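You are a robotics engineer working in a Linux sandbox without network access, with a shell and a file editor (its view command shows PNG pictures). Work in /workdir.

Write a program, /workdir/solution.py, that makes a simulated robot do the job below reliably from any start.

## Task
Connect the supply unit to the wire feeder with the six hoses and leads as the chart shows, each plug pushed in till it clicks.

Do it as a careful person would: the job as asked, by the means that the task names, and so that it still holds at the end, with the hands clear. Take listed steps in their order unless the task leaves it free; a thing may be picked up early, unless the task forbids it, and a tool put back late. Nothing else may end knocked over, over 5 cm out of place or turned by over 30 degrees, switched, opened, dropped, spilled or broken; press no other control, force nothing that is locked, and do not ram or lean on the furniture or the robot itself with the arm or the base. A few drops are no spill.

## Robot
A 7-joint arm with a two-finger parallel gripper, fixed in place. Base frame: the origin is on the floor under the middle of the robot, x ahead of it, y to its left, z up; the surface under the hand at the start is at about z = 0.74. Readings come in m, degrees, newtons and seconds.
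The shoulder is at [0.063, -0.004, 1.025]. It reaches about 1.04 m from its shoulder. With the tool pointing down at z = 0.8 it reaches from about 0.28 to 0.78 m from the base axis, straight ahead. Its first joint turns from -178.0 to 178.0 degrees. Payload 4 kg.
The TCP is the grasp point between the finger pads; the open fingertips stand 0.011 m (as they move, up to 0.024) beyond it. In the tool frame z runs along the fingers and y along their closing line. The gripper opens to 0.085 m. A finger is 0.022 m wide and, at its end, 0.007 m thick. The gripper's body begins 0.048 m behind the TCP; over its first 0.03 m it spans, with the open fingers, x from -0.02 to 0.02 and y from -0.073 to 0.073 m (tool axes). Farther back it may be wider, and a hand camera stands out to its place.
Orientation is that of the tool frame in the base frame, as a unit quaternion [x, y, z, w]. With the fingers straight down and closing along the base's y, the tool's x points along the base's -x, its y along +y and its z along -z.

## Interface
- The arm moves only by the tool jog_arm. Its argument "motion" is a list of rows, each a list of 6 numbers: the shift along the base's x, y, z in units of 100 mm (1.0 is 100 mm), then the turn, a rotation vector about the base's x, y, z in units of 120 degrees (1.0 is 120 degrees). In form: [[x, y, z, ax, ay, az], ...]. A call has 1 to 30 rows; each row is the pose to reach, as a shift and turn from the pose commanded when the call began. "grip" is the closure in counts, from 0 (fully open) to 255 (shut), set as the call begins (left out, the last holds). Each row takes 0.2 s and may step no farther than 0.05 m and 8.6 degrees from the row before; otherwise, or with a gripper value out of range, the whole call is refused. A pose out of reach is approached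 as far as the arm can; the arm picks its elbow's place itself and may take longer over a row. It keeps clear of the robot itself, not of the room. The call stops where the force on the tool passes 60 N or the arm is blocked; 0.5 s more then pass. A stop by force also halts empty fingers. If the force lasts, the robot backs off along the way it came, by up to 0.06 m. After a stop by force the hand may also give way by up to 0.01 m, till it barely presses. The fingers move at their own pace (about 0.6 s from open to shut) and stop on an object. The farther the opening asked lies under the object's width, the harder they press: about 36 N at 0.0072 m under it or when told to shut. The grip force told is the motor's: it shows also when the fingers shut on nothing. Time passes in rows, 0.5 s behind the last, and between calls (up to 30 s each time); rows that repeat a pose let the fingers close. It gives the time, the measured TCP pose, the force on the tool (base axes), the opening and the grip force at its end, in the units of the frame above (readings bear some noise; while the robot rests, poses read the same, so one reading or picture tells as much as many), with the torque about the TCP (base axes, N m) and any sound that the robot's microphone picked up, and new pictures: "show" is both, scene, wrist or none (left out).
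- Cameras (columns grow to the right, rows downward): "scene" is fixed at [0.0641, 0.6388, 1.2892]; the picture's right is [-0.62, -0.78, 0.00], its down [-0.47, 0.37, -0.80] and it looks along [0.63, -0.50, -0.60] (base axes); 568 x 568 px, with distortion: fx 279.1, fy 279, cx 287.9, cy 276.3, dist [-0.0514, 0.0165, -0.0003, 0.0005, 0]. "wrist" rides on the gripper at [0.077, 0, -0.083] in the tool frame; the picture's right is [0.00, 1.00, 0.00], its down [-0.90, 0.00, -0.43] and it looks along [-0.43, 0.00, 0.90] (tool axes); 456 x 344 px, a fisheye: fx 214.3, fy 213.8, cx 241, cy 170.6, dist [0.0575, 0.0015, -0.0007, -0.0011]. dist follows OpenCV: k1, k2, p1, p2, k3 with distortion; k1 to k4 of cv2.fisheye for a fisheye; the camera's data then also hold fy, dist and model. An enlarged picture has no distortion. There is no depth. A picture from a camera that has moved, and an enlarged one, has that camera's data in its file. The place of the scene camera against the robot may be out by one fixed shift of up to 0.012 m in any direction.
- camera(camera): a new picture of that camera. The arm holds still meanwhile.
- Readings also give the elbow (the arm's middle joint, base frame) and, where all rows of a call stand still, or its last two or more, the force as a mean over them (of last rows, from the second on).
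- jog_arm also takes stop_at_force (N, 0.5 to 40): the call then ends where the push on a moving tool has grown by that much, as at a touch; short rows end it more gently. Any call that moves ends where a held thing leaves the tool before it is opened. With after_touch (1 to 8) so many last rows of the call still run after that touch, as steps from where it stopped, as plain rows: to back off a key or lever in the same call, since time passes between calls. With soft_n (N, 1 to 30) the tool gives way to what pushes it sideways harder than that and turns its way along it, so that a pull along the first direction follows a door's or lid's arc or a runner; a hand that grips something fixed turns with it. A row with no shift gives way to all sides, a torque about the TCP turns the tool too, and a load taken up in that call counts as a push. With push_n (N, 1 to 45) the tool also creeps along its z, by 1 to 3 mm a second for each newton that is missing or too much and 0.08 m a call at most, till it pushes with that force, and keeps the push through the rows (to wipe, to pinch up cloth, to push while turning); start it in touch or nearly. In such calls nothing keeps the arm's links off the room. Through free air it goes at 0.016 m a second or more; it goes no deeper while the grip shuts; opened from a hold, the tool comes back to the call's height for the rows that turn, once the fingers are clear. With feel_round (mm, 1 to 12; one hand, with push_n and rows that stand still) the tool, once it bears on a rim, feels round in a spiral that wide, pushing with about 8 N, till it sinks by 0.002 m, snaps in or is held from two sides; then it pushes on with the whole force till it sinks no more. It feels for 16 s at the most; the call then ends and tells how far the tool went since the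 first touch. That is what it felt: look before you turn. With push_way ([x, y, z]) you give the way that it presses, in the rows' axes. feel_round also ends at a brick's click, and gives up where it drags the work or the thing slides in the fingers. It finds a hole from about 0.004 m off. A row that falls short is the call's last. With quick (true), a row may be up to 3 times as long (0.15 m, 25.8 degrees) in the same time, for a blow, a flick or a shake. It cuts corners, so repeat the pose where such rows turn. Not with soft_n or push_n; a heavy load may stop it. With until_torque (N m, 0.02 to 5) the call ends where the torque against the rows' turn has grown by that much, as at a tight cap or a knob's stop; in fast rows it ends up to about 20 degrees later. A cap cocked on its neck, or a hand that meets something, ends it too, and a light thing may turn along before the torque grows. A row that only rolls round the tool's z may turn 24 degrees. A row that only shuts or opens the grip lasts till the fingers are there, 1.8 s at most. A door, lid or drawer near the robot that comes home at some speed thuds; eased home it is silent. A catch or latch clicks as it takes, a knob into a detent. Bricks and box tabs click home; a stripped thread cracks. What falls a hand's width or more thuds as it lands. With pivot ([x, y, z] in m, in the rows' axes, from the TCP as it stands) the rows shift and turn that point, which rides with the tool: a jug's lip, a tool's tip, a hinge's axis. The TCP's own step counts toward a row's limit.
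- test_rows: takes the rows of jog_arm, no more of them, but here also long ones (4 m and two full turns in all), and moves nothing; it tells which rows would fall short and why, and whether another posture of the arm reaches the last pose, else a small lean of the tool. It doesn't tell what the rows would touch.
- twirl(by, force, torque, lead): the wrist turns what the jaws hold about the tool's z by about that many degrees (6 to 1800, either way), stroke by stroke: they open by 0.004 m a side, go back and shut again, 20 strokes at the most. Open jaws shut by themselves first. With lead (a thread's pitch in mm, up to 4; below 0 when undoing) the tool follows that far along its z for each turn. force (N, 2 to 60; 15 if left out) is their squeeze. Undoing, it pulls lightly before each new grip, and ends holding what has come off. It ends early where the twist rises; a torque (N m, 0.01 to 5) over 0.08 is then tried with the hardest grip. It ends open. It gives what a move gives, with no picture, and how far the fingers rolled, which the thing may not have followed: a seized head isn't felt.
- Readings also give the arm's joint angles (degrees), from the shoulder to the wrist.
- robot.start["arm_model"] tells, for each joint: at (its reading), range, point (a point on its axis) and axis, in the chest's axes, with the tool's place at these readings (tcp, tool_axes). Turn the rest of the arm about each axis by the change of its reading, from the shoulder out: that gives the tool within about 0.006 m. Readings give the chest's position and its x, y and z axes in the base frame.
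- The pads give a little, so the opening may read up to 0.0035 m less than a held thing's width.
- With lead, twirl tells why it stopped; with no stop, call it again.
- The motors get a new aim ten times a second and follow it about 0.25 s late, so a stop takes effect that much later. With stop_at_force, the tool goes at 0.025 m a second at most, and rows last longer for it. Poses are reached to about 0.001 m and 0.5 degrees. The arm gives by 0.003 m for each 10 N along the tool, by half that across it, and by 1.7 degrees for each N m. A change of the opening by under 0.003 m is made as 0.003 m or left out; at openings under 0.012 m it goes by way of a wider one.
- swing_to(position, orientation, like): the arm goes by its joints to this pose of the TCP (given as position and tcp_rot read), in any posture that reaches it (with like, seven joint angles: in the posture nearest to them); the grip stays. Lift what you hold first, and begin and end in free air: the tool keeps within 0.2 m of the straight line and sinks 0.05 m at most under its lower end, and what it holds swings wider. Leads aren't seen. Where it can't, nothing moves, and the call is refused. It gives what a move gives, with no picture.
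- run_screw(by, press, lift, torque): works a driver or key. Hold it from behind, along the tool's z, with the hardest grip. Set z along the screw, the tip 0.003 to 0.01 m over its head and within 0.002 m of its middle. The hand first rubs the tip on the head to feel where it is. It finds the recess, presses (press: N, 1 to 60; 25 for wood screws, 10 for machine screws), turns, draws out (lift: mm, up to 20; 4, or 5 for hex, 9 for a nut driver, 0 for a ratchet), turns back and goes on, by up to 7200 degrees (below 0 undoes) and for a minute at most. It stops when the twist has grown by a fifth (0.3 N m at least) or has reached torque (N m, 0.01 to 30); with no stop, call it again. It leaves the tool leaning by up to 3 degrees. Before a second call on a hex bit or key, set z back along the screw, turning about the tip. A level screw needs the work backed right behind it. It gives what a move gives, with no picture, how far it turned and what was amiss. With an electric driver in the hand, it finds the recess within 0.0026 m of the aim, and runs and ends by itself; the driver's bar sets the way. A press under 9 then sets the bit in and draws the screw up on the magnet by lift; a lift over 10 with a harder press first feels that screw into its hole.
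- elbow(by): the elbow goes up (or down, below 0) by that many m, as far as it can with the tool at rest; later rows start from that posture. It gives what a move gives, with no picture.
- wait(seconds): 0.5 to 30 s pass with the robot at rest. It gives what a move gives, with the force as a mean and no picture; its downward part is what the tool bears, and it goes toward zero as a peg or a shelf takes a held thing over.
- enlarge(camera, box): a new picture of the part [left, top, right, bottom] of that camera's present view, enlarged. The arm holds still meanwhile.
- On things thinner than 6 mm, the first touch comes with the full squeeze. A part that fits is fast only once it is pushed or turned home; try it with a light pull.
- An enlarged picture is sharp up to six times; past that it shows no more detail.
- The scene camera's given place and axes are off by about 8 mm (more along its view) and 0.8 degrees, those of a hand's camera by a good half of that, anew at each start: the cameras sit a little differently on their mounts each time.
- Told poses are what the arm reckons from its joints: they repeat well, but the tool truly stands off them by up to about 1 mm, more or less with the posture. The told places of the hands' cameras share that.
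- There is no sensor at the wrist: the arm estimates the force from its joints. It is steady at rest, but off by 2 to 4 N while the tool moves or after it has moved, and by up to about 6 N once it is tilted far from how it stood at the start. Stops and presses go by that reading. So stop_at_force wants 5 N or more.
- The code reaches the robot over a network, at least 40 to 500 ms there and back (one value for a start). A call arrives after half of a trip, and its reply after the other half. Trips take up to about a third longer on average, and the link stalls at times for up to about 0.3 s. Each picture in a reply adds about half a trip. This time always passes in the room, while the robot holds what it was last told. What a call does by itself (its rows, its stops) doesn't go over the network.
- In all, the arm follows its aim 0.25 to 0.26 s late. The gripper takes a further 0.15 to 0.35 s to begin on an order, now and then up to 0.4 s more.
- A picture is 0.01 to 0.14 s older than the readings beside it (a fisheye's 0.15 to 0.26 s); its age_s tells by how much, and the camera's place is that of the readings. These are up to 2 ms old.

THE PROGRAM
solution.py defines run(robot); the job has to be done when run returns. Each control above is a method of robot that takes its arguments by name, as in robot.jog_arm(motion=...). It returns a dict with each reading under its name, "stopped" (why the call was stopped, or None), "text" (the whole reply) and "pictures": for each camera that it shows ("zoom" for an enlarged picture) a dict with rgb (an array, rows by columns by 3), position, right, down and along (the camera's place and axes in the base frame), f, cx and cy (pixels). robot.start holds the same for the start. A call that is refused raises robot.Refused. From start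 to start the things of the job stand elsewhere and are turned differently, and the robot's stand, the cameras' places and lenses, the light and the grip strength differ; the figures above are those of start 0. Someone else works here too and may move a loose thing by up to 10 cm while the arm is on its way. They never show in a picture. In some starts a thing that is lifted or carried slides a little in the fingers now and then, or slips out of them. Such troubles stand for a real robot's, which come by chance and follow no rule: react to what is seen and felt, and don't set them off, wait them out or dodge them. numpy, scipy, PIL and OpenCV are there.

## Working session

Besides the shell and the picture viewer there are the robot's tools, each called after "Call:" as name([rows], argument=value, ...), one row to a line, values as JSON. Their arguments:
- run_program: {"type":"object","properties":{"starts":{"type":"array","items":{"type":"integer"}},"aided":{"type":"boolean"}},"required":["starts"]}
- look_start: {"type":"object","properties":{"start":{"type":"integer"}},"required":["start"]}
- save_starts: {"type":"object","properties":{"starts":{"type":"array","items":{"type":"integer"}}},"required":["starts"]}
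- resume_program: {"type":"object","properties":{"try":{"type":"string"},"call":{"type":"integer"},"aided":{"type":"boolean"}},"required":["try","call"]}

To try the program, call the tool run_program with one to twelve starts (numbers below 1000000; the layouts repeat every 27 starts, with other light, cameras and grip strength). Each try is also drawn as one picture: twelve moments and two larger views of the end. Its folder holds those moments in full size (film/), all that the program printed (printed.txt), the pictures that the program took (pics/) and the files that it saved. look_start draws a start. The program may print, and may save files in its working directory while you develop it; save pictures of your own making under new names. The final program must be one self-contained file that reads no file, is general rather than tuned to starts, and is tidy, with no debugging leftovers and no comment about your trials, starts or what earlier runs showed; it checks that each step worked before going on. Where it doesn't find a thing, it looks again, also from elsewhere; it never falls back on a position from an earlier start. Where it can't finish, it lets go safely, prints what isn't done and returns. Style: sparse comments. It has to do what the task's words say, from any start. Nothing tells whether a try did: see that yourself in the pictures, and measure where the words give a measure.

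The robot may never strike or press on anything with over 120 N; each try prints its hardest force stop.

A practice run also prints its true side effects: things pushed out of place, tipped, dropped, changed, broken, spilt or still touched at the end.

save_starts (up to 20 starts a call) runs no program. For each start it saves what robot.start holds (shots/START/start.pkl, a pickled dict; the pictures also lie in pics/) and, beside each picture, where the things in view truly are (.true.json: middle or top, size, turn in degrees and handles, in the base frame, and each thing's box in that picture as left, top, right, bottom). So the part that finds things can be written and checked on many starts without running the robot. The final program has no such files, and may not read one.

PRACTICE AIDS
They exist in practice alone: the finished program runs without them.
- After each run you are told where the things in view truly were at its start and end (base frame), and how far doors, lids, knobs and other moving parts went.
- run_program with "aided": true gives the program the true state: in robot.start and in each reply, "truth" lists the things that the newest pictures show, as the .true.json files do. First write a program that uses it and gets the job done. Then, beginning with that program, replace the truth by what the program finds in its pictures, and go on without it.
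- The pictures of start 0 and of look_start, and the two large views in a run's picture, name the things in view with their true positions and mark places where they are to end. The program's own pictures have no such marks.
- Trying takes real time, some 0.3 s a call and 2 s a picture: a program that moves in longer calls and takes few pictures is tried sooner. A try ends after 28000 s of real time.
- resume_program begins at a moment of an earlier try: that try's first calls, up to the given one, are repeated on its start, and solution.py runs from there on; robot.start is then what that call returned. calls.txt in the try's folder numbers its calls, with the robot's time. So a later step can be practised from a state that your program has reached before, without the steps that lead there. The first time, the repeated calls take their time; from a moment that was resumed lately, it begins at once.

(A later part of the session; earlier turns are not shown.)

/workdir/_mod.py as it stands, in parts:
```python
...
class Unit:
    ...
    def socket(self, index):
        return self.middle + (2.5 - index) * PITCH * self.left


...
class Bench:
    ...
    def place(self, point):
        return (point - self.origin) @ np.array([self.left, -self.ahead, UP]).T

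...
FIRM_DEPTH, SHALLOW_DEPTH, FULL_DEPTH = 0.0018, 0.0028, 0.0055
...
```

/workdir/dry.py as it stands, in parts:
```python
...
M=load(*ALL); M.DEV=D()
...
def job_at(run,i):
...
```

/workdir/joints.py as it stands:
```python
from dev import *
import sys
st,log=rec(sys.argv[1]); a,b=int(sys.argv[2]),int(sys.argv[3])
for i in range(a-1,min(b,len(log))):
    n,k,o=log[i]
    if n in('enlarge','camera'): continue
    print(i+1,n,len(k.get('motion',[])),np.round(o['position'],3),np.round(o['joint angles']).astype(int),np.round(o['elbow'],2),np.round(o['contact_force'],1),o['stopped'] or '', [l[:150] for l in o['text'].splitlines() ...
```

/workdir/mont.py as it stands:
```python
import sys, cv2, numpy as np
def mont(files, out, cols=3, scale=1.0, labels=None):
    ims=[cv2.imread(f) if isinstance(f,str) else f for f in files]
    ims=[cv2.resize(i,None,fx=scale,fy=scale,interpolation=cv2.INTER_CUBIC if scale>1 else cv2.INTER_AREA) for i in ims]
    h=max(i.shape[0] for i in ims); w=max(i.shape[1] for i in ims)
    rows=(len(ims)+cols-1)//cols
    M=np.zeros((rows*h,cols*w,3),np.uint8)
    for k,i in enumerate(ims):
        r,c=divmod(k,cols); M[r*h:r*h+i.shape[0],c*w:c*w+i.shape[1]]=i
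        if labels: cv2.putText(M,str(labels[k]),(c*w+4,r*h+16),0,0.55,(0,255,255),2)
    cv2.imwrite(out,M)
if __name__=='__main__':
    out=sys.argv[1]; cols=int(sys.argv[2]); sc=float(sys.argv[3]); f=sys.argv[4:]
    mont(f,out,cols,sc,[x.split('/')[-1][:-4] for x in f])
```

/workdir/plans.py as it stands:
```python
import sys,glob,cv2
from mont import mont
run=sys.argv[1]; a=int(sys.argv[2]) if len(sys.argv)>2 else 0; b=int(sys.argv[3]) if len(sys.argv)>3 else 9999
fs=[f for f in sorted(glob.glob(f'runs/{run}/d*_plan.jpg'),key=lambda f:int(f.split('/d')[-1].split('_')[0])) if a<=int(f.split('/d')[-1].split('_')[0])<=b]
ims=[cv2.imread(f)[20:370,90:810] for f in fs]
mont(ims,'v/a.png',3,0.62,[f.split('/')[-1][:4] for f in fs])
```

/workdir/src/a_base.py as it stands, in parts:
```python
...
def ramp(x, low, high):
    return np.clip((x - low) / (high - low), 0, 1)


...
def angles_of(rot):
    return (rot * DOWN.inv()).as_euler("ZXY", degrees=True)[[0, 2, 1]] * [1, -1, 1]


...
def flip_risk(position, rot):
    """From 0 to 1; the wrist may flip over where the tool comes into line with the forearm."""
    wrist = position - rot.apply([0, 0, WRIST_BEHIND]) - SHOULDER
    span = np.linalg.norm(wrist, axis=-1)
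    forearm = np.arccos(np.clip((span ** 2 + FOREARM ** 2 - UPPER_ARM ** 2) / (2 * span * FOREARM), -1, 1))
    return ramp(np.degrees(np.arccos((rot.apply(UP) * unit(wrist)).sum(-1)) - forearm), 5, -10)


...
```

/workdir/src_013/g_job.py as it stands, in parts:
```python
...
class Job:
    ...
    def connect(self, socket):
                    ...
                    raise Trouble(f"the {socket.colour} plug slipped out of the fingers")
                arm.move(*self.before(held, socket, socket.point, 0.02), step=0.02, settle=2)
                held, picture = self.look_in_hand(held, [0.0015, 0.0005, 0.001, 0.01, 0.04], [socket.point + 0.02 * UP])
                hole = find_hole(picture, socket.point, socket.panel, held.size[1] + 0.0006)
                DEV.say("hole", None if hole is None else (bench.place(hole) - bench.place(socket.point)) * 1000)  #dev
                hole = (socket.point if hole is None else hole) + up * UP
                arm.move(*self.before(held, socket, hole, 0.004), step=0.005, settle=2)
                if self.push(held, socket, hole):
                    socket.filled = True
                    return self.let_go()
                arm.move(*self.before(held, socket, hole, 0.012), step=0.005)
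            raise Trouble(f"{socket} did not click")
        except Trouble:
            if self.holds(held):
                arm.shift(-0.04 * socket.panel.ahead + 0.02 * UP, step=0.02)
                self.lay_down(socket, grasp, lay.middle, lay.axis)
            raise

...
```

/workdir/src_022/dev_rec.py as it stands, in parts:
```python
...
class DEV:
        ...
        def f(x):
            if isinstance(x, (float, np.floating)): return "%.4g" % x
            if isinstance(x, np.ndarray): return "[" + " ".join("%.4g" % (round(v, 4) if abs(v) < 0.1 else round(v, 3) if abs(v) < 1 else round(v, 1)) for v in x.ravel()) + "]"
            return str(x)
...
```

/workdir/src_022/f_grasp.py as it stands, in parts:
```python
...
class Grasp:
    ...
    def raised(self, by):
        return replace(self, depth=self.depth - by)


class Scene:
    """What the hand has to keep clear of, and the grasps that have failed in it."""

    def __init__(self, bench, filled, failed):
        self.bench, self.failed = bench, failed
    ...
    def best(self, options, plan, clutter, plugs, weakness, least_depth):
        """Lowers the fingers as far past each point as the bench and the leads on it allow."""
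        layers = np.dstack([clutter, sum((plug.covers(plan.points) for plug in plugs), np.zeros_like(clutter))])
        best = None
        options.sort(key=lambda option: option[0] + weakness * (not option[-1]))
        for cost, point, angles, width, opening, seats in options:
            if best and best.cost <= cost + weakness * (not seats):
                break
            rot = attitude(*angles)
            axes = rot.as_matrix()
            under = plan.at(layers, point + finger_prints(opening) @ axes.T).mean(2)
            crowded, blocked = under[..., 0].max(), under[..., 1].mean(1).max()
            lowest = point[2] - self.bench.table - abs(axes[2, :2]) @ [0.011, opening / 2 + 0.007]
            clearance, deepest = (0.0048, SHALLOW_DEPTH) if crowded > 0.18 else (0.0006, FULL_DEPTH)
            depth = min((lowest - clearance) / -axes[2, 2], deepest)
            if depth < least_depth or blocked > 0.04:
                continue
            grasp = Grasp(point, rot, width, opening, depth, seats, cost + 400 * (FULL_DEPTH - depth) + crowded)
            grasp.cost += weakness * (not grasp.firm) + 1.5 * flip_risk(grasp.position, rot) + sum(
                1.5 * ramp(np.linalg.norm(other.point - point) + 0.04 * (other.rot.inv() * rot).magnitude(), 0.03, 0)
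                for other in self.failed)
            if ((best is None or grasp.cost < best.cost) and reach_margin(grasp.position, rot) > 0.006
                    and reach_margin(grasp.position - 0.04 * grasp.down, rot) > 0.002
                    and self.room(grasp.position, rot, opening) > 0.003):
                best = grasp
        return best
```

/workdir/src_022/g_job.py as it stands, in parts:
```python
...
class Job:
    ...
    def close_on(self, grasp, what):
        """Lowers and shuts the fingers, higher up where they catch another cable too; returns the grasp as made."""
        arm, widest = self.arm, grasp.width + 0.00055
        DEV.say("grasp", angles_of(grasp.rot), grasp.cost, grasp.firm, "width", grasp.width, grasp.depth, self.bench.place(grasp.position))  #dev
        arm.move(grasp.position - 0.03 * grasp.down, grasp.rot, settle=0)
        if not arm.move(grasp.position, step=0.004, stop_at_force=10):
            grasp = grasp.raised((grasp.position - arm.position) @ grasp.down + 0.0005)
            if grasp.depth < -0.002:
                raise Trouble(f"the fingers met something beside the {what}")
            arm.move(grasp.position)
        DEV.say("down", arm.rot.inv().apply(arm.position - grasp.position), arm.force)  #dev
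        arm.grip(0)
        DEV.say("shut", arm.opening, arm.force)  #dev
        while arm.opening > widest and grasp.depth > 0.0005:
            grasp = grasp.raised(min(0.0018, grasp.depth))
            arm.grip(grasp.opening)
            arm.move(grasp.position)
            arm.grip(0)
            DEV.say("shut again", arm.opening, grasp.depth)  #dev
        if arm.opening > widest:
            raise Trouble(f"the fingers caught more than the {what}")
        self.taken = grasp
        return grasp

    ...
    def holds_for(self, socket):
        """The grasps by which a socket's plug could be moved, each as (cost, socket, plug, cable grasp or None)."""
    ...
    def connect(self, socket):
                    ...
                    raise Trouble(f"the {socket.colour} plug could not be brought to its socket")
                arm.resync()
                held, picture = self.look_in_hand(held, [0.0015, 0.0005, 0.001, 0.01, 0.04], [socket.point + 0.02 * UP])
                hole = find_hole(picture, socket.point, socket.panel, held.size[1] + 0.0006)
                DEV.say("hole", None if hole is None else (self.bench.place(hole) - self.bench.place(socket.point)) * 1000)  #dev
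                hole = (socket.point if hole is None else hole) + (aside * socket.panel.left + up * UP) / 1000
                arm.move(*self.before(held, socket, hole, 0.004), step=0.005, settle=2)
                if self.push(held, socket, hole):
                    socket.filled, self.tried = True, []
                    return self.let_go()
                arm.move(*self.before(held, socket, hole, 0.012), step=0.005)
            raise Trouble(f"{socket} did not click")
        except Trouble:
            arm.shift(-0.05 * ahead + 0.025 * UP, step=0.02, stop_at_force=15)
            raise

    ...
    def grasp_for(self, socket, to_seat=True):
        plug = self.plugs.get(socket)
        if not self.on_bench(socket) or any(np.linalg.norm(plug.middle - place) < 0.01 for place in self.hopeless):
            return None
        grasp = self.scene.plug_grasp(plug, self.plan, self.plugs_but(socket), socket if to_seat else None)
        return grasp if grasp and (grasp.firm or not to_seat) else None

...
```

```bash
cd /workdir; grep -v "push" runs/026_start124/log.txt | awk '/TROUBLE/{c++} {a[NR]=$0; if(/TROUBLE/){if(!f)f=NR; l=NR}} END{for(i=f-8;i<=l+22;i++)print a[i]}' | cut -c1-150
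```

```text
116 hole [0.838 0.0008 0.672]
126   ! jog_arm None ['heard: snap']
134 === connect the yellow plug in socket 6 of the supply unit
136 top yellow 0.9613 [0.21 0.234 0.0087] 85.54 -0.2734
137 hover [-0.107 0.028 0.0077]
138 near yellow 1.005 [0.21 0.234 0.0079] 85.41 0.07812
138 grasp [85.5 5.1 0] 2.104 True width 0.018 0.0028 [0.205 0.235 0.0289]
140   ! jog_arm stopped in row 9: the force on the tool changed by as much as was asked; the commanded pose now lies on the row's line, as far along a
140 TROUBLE the fingers met something beside the yellow plug
144 seat yellow 0.07161 [0.0548 0.0027 0.0444] -0.4237 -0.2441
144 inspect the yellow plug in socket 6 of the supply unit score 0.07161 out -14.29
148 === connect the blue plug in socket 3 of the wire feeder
150 top blue 1.023 [-0.153 0.315 0.0087] -100.3 0.1847
151 hover [0.23 -0.0836 -0.531]
152 near blue 1.026 [-0.153 0.315 0.0087] -100.2 0.2074
152 grasp [-100.2 5.2 0] 0.002107 True width 0.018 0.0055 [-0.148 0.314 0.0262]
154 down [0.0003 -0.0001 0.0005] [0.2 0.9 -0.7]
155 shut 0.0175 [0.3 0.8 -0.5]
158 hand blue 1.143 [-0.147 0.0951 0.0471] -0.02321 0.1974
158   in hand [-0.0047 -0 0.0192] [-0.997 -0.0054 0.0825] tip moved [-0.377 -0.215 1.5]
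160 hand blue 1.027 [-0.147 0.0504 0.044] -0.04023 0.3247
160   in hand [-0.0051 0.0001 0.0189] [-0.997 -0.0057 0.0803] tip moved [-0.401 0.165 -0.373]
160 hole [0.854 0.0008 0.618]
170   ! jog_arm None ['heard: snap']
178 === connect the yellow plug in socket 4 of the wire feeder
180 top yellow 0.9574 [-0.385 0.28 0.0087] -94.55 0.2716
181 hover [-0.0287 -0.134 0.383]
182 near yellow 0.9633 [-0.385 0.28 0.0083] -94.55 0.3129
182 grasp [-94.5 5.3 0] 0.002282 True width 0.018 0.0055 [-0.38 0.279 0.0262]
184 down [-0.0009 0.0005 0.0007] [1.6 2.1 1.2]
185 shut 0.0175 [0 2 0.3]
187 hand yellow 1.123 [-0.193 0.0945 0.0469] -0.5261 0.408
187   in hand [-0.005 0 0.0195] [-0.996 -0.0059 0.0848] tip moved [-1.3 -0.135 1.7]
189 hand yellow 1.039 [-0.193 0.0512 0.0431] -0.02779 0.7709
189   in hand [-0.0045 0.0005 0.0195] [-0.997 -0.0053 0.0705] tip moved [0.379 0.451 -0.512]
189 hole [0.426 0.0004 -0.522]
199   ! jog_arm None ['heard: snap']
207 === connect the yellow plug in socket 6 of the supply unit
209 top yellow 0.9756 [0.212 0.236 0.0087] 85.99 -0.09159
210 hover [-0.61 -0.151 0.336]
211 near yellow 1.008 [0.212 0.236 0.0086] 85.94 -0.04985
211 grasp [86 5 -0] 2.085 True width 0.018 0.0028 [0.206 0.236 0.029]
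213   ! jog_arm stopped in row 9: the force on the tool changed by as much as was asked; the commanded pose now lies on the row's line, as far along a
213 TROUBLE the fingers met something beside the yellow plug
217 seat yellow 0.07138 [0.0548 0.0026 0.0443] -0.283 -0.5201
217 inspect the yellow plug in socket 6 of the supply unit score 0.07138 out -14.32
221 === connect the green plug in socket 5 of the wire feeder
223 top green 1.016 [-0.269 0.215 0.0087] -78.69 0.6613
224 hover [0.648 -0.515 -1.3]
225 near green 0.9415 [-0.269 0.215 0.0092] -78.71 0.2507
225 grasp [-78.6 5.3 0] 0.02181 True width 0.018 0.0055 [-0.263 0.216 0.0267]
227 down [0.0003 -0.0001 -0.0003] [2.2 1.6 1.9]
228 shut 0.0175 [2.2 1.6 2]
230 hand green 1.148 [-0.238 0.0936 0.0469] -0.6412 1.184
230   in hand [-0.0062 0.0001 0.0211] [-0.997 -0.008 0.0713] tip moved [-2 -0.171 2]
232 hand green 1.022 [-0.238 0.0507 0.0447] 0.05627 0.07545
232   in hand [-0.0061 0.0003 0.0204] [-0.997 -0.0078 0.0747] tip moved [0.0502 0.247 -0.581]
232 hole [1 0.001 0.671]
242   ! jog_arm None ['heard: snap']
250 === connect the grey plug in socket 6 of the wire feeder
252 top grey 0.7982 [-0.375 0.193 0.0087] -92.55 2.808
253 hover [-0.0697 -0.176 0.34]
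254 near grey 0.8368 [-0.375 0.193 0.0086] -92.64 1.091
254 grasp [-92.6 6.1 0] 0.09027 True width 0.018 0.0055 [-0.369 0.193 0.0261]
256 down [-0.0003 -0.0005 0.0003] [0.9 0.7 0.5]
257 shut 0.0175 [1 0.7 0.7]
259 hand grey 1.014 [-0.284 0.0917 0.0469] -0.2004 1.076
259   in hand [-0.0047 0.0003 0.0198] [-0.997 -0.0082 0.0732] tip moved [-1 0.0972 1.5]
261 hand grey 0.9268 [-0.285 0.0483 0.0439] 0.2339 0.3822
261   in hand [-0.0045 0.0003 0.0196] [-0.997 -0.0087 0.0733] tip moved [0.224 0.0052 -0.215]
261 hole [0.871 0.0009 0.23]
270   ! jog_arm None ['heard: snap']
278 --- free the yellow plug in socket 6 of the supply unit [0.212 0.237 0.009]
278 ways [(4.1, 'yellow', 0, 'body'), (5.7, 'yellow', 0, 'cable')]
280 top yellow 0.9707 [0.214 0.238 0.0087] 78.66 -0.5368
281 hover [0.18 -0.501 0.0935]
282 near yellow 1 [0.214 0.238 0.0084] 78.59 0.206
282 grasp [78.7 0.206 -0] 2.121 False width 0.018 0.0028 [0.21 0.239 0.029]
284   ! jog_arm stopped in row 9: the force on the tool changed by as much as was asked; the commanded pose now lies on the row's line, as far along a
284 TROUBLE the fingers met something beside the yellow plug
290 === connect the yellow plug in socket 6 of the supply unit
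292 top yellow 0.9766 [0.213 0.238 0.0087] 79 -0.5527
293 hover [0.743 0.19 -1.2]
294 near yellow 0.9925 [0.213 0.238 0.0091] 78.91 -0.01119
294 grasp [79 5 0] 3.418 True width 0.018 0.0028 [0.208 0.239 0.0293]
296   ! jog_arm stopped in row 9: the force on the tool changed by as much as was asked; the commanded pose now lies on the row's line, as far along a
296 TROUBLE the fingers met something beside the yellow plug
300 seat yellow 0.07148 [0.0546 0.0026 0.0443] -0.4587 -0.4497
300 inspect the yellow plug in socket 6 of the supply unit score 0.07148 out -14.37
304 === connect the yellow plug in socket 6 of the supply unit
306 top yellow 0.9682 [0.213 0.237 0.0087] 78.56 -0.2558
307 hover [0.194 -0.0419 -0.734]
308 near yellow 0.9163 [0.213 0.238 0.0086] 78.48 -0.2463
308 grasp [78.5 4.8 0] 4.601 True width 0.018 0.0028 [0.198 0.241 0.029]
310   ! jog_arm stopped in row 9: the force on the tool changed by as much as was asked; the commanded pose now lies on the row's line, as far along a
310 TROUBLE the fingers met something beside the yellow plug
314 seat yellow 0.07179 [0.0548 0.0025 0.0443] -0.1995 -0.6495
314 inspect the yellow plug in socket 6 of the supply unit score 0.07179 out -14.47
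318 --- free the yellow plug in socket 6 of the supply unit [0.212 0.238 0.009]
318 ways [(7.4, 'yellow', 0, 'body'), (8.2, 'yellow', 0, 'cable')]
320 top yellow 0.9647 [0.213 0.238 0.0087] 78.82 0.1714
322 hover [0.224 -0.597 -1.2]
323 near yellow 0.6964 [0.213 0.237 0.0094] 78.36 0.9785
323 grasp [-101.6 -0.979 -0] 2.443 False width 0.018 0.0028 [0.208 0.238 0.0297]
325   ! jog_arm stopped in row 9: the force on the tool changed by as much as was asked; the commanded pose now lies on the row's line, as far along a
325 TROUBLE the fingers met something beside the yellow plug
331 === connect the yellow plug in socket 6 of the supply unit
333 top yellow 0.9701 [0.213 0.238 0.0087] 78.67 -0.2938
334 hover [0.262 0.11 -0.851]
335 near yellow 0.9351 [0.213 0.238 0.0088] 78.54 -0.199
335 grasp [78.6 9.8 -0] 5.493 True width 0.018 0.002147 [0.211 0.238 0.0295]
337   ! jog_arm stopped in row 9: the force on the tool changed by as much as was asked; the commanded pose now lies on the row's line, as far along a
337 TROUBLE the fingers met something beside the yellow plug
341 seat yellow 0.07427 [0.0549 0.0024 0.0443] -0.6172 -0.03953
341 inspect the yellow plug in socket 6 of the supply unit score 0.07427 out -14.56
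345 === connect the yellow plug in socket 6 of the supply unit
347 top yellow 0.9682 [0.214 0.238 0.0087] 78.61 -0.4675
348 hover [-0.283 -0.14 -1.3]
349 near yellow 1.009 [0.214 0.238 0.0081] 78.54 0.01837
349 grasp [78.6 0.0184 0] 6.616 True width 0.018 0.0028 [0.2 0.241 0.029]
351   ! jog_arm stopped in row 9: the force on the tool changed by as much as was asked; the commanded pose now lies on the row's line, as far along a
351 TROUBLE the fingers met something beside the yellow plug
355 seat yellow 0.07266 [0.0547 0.0023 0.0444] -0.4147 0.02805
355 inspect the yellow plug in socket 6 of the supply unit score 0.07266 out -14.65
359 --- free the yellow plug in socket 6 of the supply unit [0.212 0.238 0.009]
359 ways [(11.8, 'yellow', 0, 'body'), (11.1, 'yellow', 0, 'cable')]
363 hover [0.582 0.396 -1.1]
363 grasp [-102 -0 0] 0.3837 False width 0.0075 0.0055 [0.177 0.246 0.025]
365 down [-0.001 -0.0002 -0.0005] [1.5 0.9 0.5]
366 shut 0.0089 [1.5 1 0.7]
369 shut again 0.0092 0.0037
372 shut again 0.0092 0.0019
375 shut again 0.0092 0.0001
375 TROUBLE the fingers caught more than the yellow lead
382 --- free the yellow plug in socket 6 of the supply unit [0.211 0.238 0.009]
382 ways [(12.6, 'yellow', 0, 'body'), (12.0, 'yellow', 0, 'cable')]
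385 hover [-0.529 -0.2 0.0227]
385 grasp [78 -0 0] 0.4492 False width 0.0075 0.0055 [0.168 0.25 0.0246]
387 down [0.0002 0.0003 -0.0003] [2.8 2.1 -0.8]
388 shut 0.0041 [2.9 2.2 -0.7]
388 free place [0.196 0.276 0.009] 8.275 0.206 tail 0.04499
397 === connect the yellow plug in socket 6 of the supply unit
399 top yellow 0.9755 [0.199 0.279 0.0087] 84.86 0.5485
400 hover [0.0198 -0.191 0.127]
401 near yellow 1.017 [0.199 0.279 0.0085] 84.84 0.5033
401 grasp [84.9 5.5 0] 0.003021 True width 0.018 0.0055 [0.193 0.28 0.0262]
403 down [0.0002 0.0006 0] [1.7 1.5 1.8]
404 shut 0.0181 [1.4 1.1 2.1]
406 hand yellow 1.129 [0.055 0.0942 0.0467] 0.1339 0.3765
406   in hand [-0.0059 0.0002 0.0203] [-0.997 0.0015 0.0814] tip moved [-1.7 0.278 1.9]
408 hand yellow 1.015 [0.0553 0.0506 0.0446] 0.1434 0.7144
408   in hand [-0.0065 -0.0001 0.02] [-0.998 -0.0004 0.0695] tip moved [-0.581 -0.378 -0.66]
408 hole [0.688 0.0003 1.3]
418   ! jog_arm None ['heard: snap']
426 === connect the grey plug in socket 5 of the supply unit
428 top grey 0.8826 [0.216 0.12 0.0087] 84.36 4.101
```

```bash
cd /workdir && python3 - <<'E'
import cv2
from mont import mont
r='runs/026_start124/'
ims=[cv2.imread(r+f) for f in ('d136_top.jpg','d138_near.jpg','d294_near.jpg')]
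mont(ims,'v/a.png',3,0.8,['136','138','294'])
E
python3 joints.py 026_start124 139 142; python3 joints.py 026_start124 295 297; grep -c "met something" runs/0{19,20,21,22,26}*/log.txt | grep -v ":0"
```

```text
139 jog_arm 1 [0.41  0.352 0.798] [ 67  45  38 100 138 -46  78] [0.18 0.27 1.32] [2.3 1.7 0.6]  []
140 jog_arm 9 [0.412 0.354 0.774] [ 66  47  36 101 136 -42  80] [0.19 0.28 1.31] [1.5 1.5 3. ] stopped in row 9: the force on the tool changed by as much as was asked; the commanded pose now lies on the row's line, as far along as the tool got []
141 jog_arm 4 [0.411 0.348 0.833] [ 68  41  40 100 141 -49  75] [0.17 0.25 1.34] [-0.1 -0.3  0.8]  []
142 jog_arm 16 [0.659 0.204 0.944] [ 46  53  63  63 134 -79   7] [0.3  0.24 1.27] [1.6 0.8 0.3]  []
295 jog_arm 1 [0.405 0.355 0.799] [ 58  41  22 100 152 -40  58] [0.21 0.23 1.34] [1.8 1.1 0.7]  []
296 jog_arm 9 [0.407 0.357 0.774] [ 57  44  20 101 151 -36  60] [0.22 0.24 1.33] [0.5 0.  3.4] stopped in row 9: the force on the tool changed by as much as was asked; the commanded pose now lies on the row's line, as far along as the tool got []
297 jog_arm 3 [0.406 0.352 0.834] [ 60  37  24 100 154 -44  57] [0.2  0.22 1.36] [0.3 2.3 0.1]  []
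runs/026_start124/log.txt:8
```

View /workdir/v/a.png

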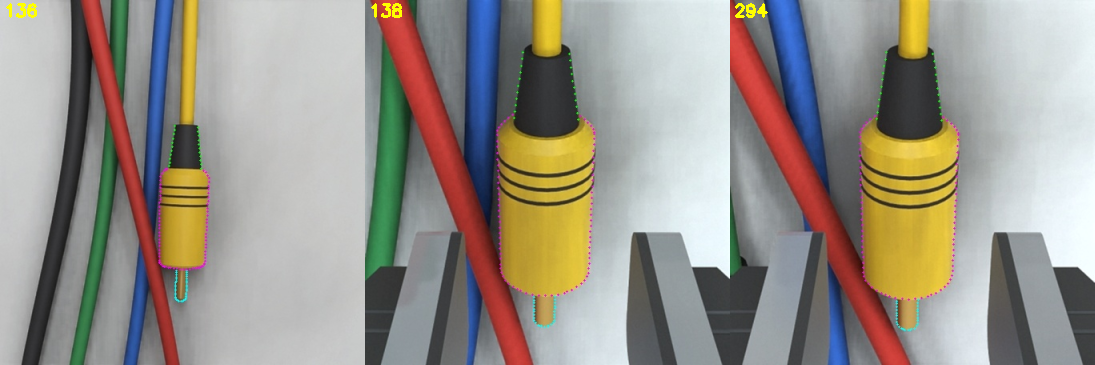

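```bash
cd /workdir && rm -rf src_026 && cp -r src src_026 && python3 - <<'E'
p='src/f_grasp.py'; s=open(p).read()
s=s.replace('''        return replace(self, depth=self.depth - by)
''','''        return replace(self, depth=self.depth - by)

    def likeness(self, other):
        """From 0 to 1; half a turn of the hand sets the fingers down on the same spots."""
        turn = (other.rot.inv() * self.rot).magnitude()
        return ramp(np.linalg.norm(other.point - self.point) + 0.04 * min(turn, np.pi + 0.2 - turn), 0.03, 0)
''')
old=s[s.index('            grasp.cost += weakness * (not grasp.firm)'):s.index('            if ((best is None')]
s=s.replace(old,'''            grasp.cost += weakness * (not grasp.firm) + 1.5 * flip_risk(grasp.position, rot)
            grasp.cost += 1.5 * sum(map(grasp.likeness, self.failed))
''')
open(p,'w').write(s)
p='src/g_job.py'; s=open(p).read()
s=s.replace('''                    socket.filled, self.tried = True, []
''','''                    socket.filled = True
                    self.tried.pop()
''')
open(p,'w').write(s)
E
cat > _t.py <<'E'
from dry import *
job=job_at('026_start124',278)
s=[x for x in job.sockets if x.colour=='yellow' and x.side==0][0]
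for k in range(4):
    g=job.grasp_for(s); print(k,'seat',None if g is None else (round(g.cost,1),np.round(job.bench.place(g.point),3),np.round(M.angles_of(g.rot))),[(round(w[0],1),'cable' if w[3] else 'body') for w in job.holds_for(s)])
    job.tried.append(g)
E
python3 _t.py; grep -v "push" runs/026_start130/log.txt | grep TROUBLE -B8 -A10 | cut -c1-170; python3 plans.py 026_start130 0 130
```

```text
0 seat (np.float64(2.1), array([0.208, 0.238, 0.009]), array([78.,  5.,  0.])) [(np.float64(2.1), 'body'), (np.float64(3.7), 'cable')]
1 seat (np.float64(3.6), array([0.208, 0.238, 0.009]), array([78.,  5.,  0.])) [(np.float64(3.4), 'body'), (np.float64(3.7), 'cable')]
2 seat (np.float64(4.6), array([0.198, 0.24 , 0.009]), array([78., -0.,  0.])) [(np.float64(3.9), 'body'), (np.float64(3.7), 'cable')]
3 seat (np.float64(5.4), array([0.213, 0.237, 0.009]), array([78., 10.,  0.])) [(np.float64(3.9), 'body'), (np.float64(3.7), 'cable')]
160 --- free the grey plug in socket 6 of the wire feeder [-0.187 0.009 0.009]
160 ways [(4.9, 'grey', 1, 'cable')]
163 hover [-0.0806 0.114 -0.14]
163 grasp [-31 -0 0] 3.2 False width 0.0075 0.0034 [-0.078 0.117 0.0237]
165 down [-0.0005 0.0001 -0.0002] [-1.6 0.5 1.7]
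166 shut 0.0076 [-2.9 0.2 0.8]
166 free place [-0.32 0.108 0.009] -27.94 0.829 tail 0.1536
167   ! jog_arm stopped in row 6: the force on the tool changed by as much as was asked; the commanded pose now lies on the row's line, as far along as the tool got []
167 TROUBLE the grey lead could not be carried all the way
177 --- free the grey plug in socket 6 of the wire feeder [-0.198 0.0149 0.009]
177 ways [(6.6, 'grey', 1, 'cable')]
180 hover [-3.8 -0.581 0.585]
180 grasp [-24 -0 0] 2.868 False width 0.0075 0.0034 [-0.065 0.168 0.0241]
182 down [-0.0003 0.0004 0] [-0.9 0.7 0.4]
183 shut 0.0037 [-0.9 0.9 0.3]
183 free place [-0.356 0.108 0.009] -50.33 1.292 tail 0.2029
192 === connect the green plug in socket 4 of the supply unit
194 top green 1.003 [0.306 0.187 0.0087] 83.3 0.9577
195 hover [0.114 0.13 -0.173]
```

```bash
cd /workdir && python3 plans.py 026_start130 20 200; grep -v "push\|hand\|hover\|hole" runs/026_start130/log.txt | grep -E "===|---|ways|free place" | head -16 | cut -c1-150
```

```text
27 === connect the yellow plug in socket 6 of the supply unit
56 === connect the grey plug in socket 5 of the supply unit
84 --- free the red plug in socket 3 of the supply unit [0.219 0.0431 0.009]
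84 ways [(1.6, 'red', 0, 'body'), (5.9, 'red', 0, 'cable'), (6.5, 'red', 1, 'body')]
91 free place [0.22 0.108 0.0087] 9.297 0.378 tail 0.004001
100 === connect the red plug in socket 1 of the wire feeder
130 === connect the black plug in socket 2 of the wire feeder
160 --- free the grey plug in socket 6 of the wire feeder [-0.187 0.009 0.009]
160 ways [(4.9, 'grey', 1, 'cable')]
166 free place [-0.32 0.108 0.009] -27.94 0.829 tail 0.1536
177 --- free the grey plug in socket 6 of the wire feeder [-0.198 0.0149 0.009]
177 ways [(6.6, 'grey', 1, 'cable')]
183 free place [-0.356 0.108 0.009] -50.33 1.292 tail 0.2029
192 === connect the green plug in socket 4 of the supply unit
221 === connect the blue plug in socket 3 of the wire feeder
250 === connect the yellow plug in socket 4 of the wire feeder
```

View /workdir/v/a.png

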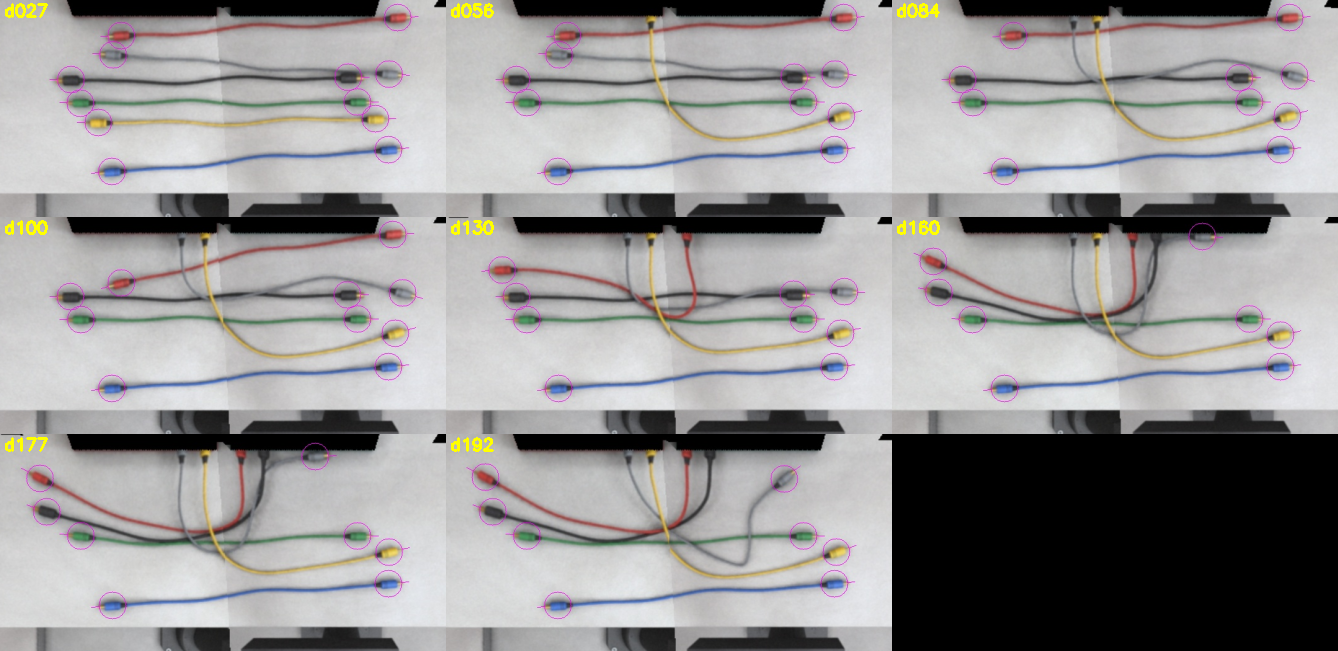

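```bash
cd /workdir && sed -n '/^130 ===/,/^160 ---/p' runs/026_start130/log.txt | grep -v push | cut -c1-150; python3 - <<'E'
import cv2,glob
from mont import mont
fs=sorted(f for f in glob.glob('runs/026_start130/d1[34]*.jpg') if 'plan' not in f)
mont([cv2.imread(f) for f in fs],'v/a.png',4,0.65,[f[-12:] for f in fs])
E
```

```text
130 === connect the black plug in socket 2 of the wire feeder
132 top black 0.855 [-0.27 0.134 0.0107] -89.56 1.005
133 hover [0.284 0.158 -0.0512]
134 near black 0.8604 [-0.269 0.134 0.0101] -89.54 0.9741
134 grasp [-89.5 6 0] 2.02 True width 0.022 0.0028 [-0.263 0.134 0.0305]
136 down [0.0002 -0.0001 0] [-0.8 1.2 0.9]
137 shut 0.0223 [-0.6 1.3 0.8]
139 hand black 0.9226 [-0.1 0.0959 0.0471] 0.331 -0.627
139   in hand [-0.006 0.0001 0.0222] [-0.996 0.0101 0.0908] tip moved [-1.7 0.45 1.9]
141 hand black 0.818 [-0.101 0.0533 0.0439] 0.2414 -0.2327
141   in hand [-0.006 0.0002 0.0222] [-0.996 0.0104 0.0939] tip moved [-0.0001 0.0731 0.104]
141 hole [0.575 -0.0004 0.458]
152   ! jog_arm None ['heard: snap']
160 --- free the grey plug in socket 6 of the wire feeder [-0.187 0.009 0.009]
```

View /workdir/v/a.png

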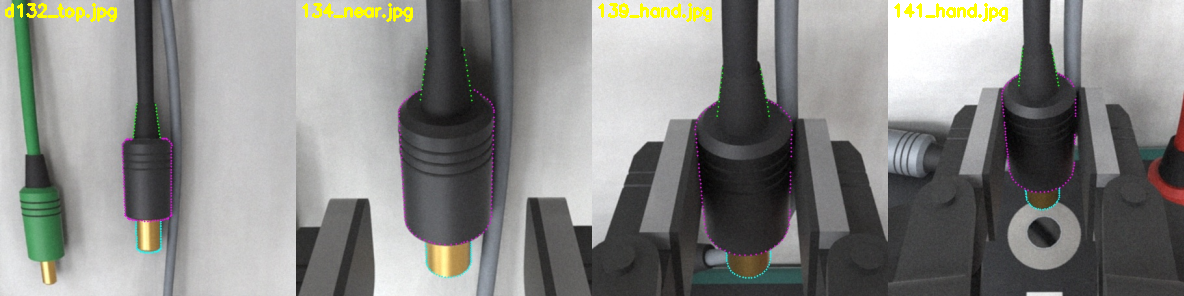

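```bash
cd /workdir && python3 - <<'E'
import glob,collections,numpy as np
H=collections.defaultdict(list); ev=[]
for f in sorted(glob.glob('runs/02[0126]*/log.txt')+glob.glob('runs/019*/log.txt')):
    w=None
    for l in open(f):
        t=l.split()
        if t[1]=='grasp' and 'width' in t: k=t.index('width'); w=float(t[k+1]); d=float(t[k+2])
        if t[1]=='shut' and t[2]!='again' and w in(0.018,0.022):
            e=round((float(t[2])-w)*1e4); H[w,'deep' if d>0.0035 else 'shallow'].append(e)
            if e>=2: ev.append((f[5:-8],t[0],w,round(d*1e3,1),e))
for k,v in sorted(H.items()): print(k,len(v),sorted(collections.Counter(v).items()))
print([e for e in ev if e[4]>=3])
E
```

```text
(0.018, 'deep') 570 [(-5, 124), (-4, 139), (-3, 87), (-2, 12), (-1, 46), (0, 104), (1, 54), (2, 3), (36, 1)]
(0.018, 'shallow') 140 [(-21, 1), (-16, 1), (-14, 1), (-13, 1), (-12, 1), (-8, 3), (-7, 1), (-5, 33), (-4, 31), (-3, 17), (-2, 1), (-1, 10), (0, 23), (1, 13), (16, 1), (28, 1), (38, 1)]
(0.022, 'deep') 121 [(-5, 5), (-4, 63), (-3, 8), (-2, 8), (-1, 6), (0, 20), (1, 11)]
(0.022, 'shallow') 5 [(-4, 3), (-3, 1), (3, 1)]
[('020_start49', '567', 0.018, 5.1, 36), ('021_start74', '222', 0.018, 2.8, 16), ('022_start54', '188', 0.018, 2.8, 38), ('026_start130', '137', 0.022, 2.8, 3), ('026_start33', '34', 0.018, -0.3, 28)]
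```

```bash
cd /workdir && python3 - <<'E'
import glob,collections,numpy as np,re
H=collections.defaultdict(list)
for f in sorted(glob.glob('runs/02[0126]*/log.txt')):
    L=open(f).read().splitlines(); col=None
    for i,l in enumerate(L):
        t=l.split()
        if t[1]=='ways' and len(t)>3: col=min(eval(l.split('ways')[1]))[1]
        if t[1]=='grasp' and 'width' in t: w=float(t[t.index('width')+1])
        if t[1]=='shut' and w==0.0075 and not L[i+1].split()[1]=='shut':
            tr=[x for x in L[i+1:i+5] if 'TROUBLE' in x]
            H[col].append((float(t[3 if t[2]=='again' else 2])*1000, tr[0].split('lead')[-1][:12].strip() or 'more' if tr else ''))
for k,v in H.items(): print(k,' '.join('%.1f%s'%(a,'(%s)'%b if b else '') for a,b in sorted(v)))
E
```

```text
grey 2.9 3.3 3.3 3.3 3.3 3.7 4.0 4.1 4.1 4.1 4.1(could not b) 4.2 4.3 4.3 4.3 4.3 4.3 4.3(could not b) 4.3(could not b) 4.6 7.6(could not b) 8.4(more) 17.5(more) 18.1(more)
yellow 3.5 3.6 4.1 9.2(more) 9.2(more)
blue 4.4 4.8 4.9
green 4.4 4.8 4.9 5.2 5.3
red 5.2 5.6 5.7 6.3 6.8 6.8 6.8 8.0
black 5.9 6.0
```

```bash
cd /workdir && python3 - <<'E'
p='src/g_job.py'; s=open(p).read()
s=s.replace('''        while arm.opening > widest and grasp.depth > 0.0005:
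''','''        while arm.opening > widest - 0.0003 * (grasp.depth <= SHALLOW_DEPTH) and grasp.depth > 0.0005:
''')
open(p,'w').write(s)
E
./build.sh; cat runs/02[0126]*/log.txt | grep TROUBLE | cut -d' ' -f3- | sed -E 's/(red|blue|green|grey|black|yellow)/X/' | sort | uniq -c | sort -rn
```

```text
     12 the X lead slipped out of the fingers
     10 the X plug is not where it was seen
      9 there is no room for the fingers beside the X lead
      8 the fingers met something beside the X plug
      6 the X lead could not be carried all the way
      5 the fingers caught more than the X lead
      5 the X plug sits badly in the fingers
      3 the X lead can't be reached
      2 the hand did not get over the place to grasp
      1 the fingers caught more than the X plug
```

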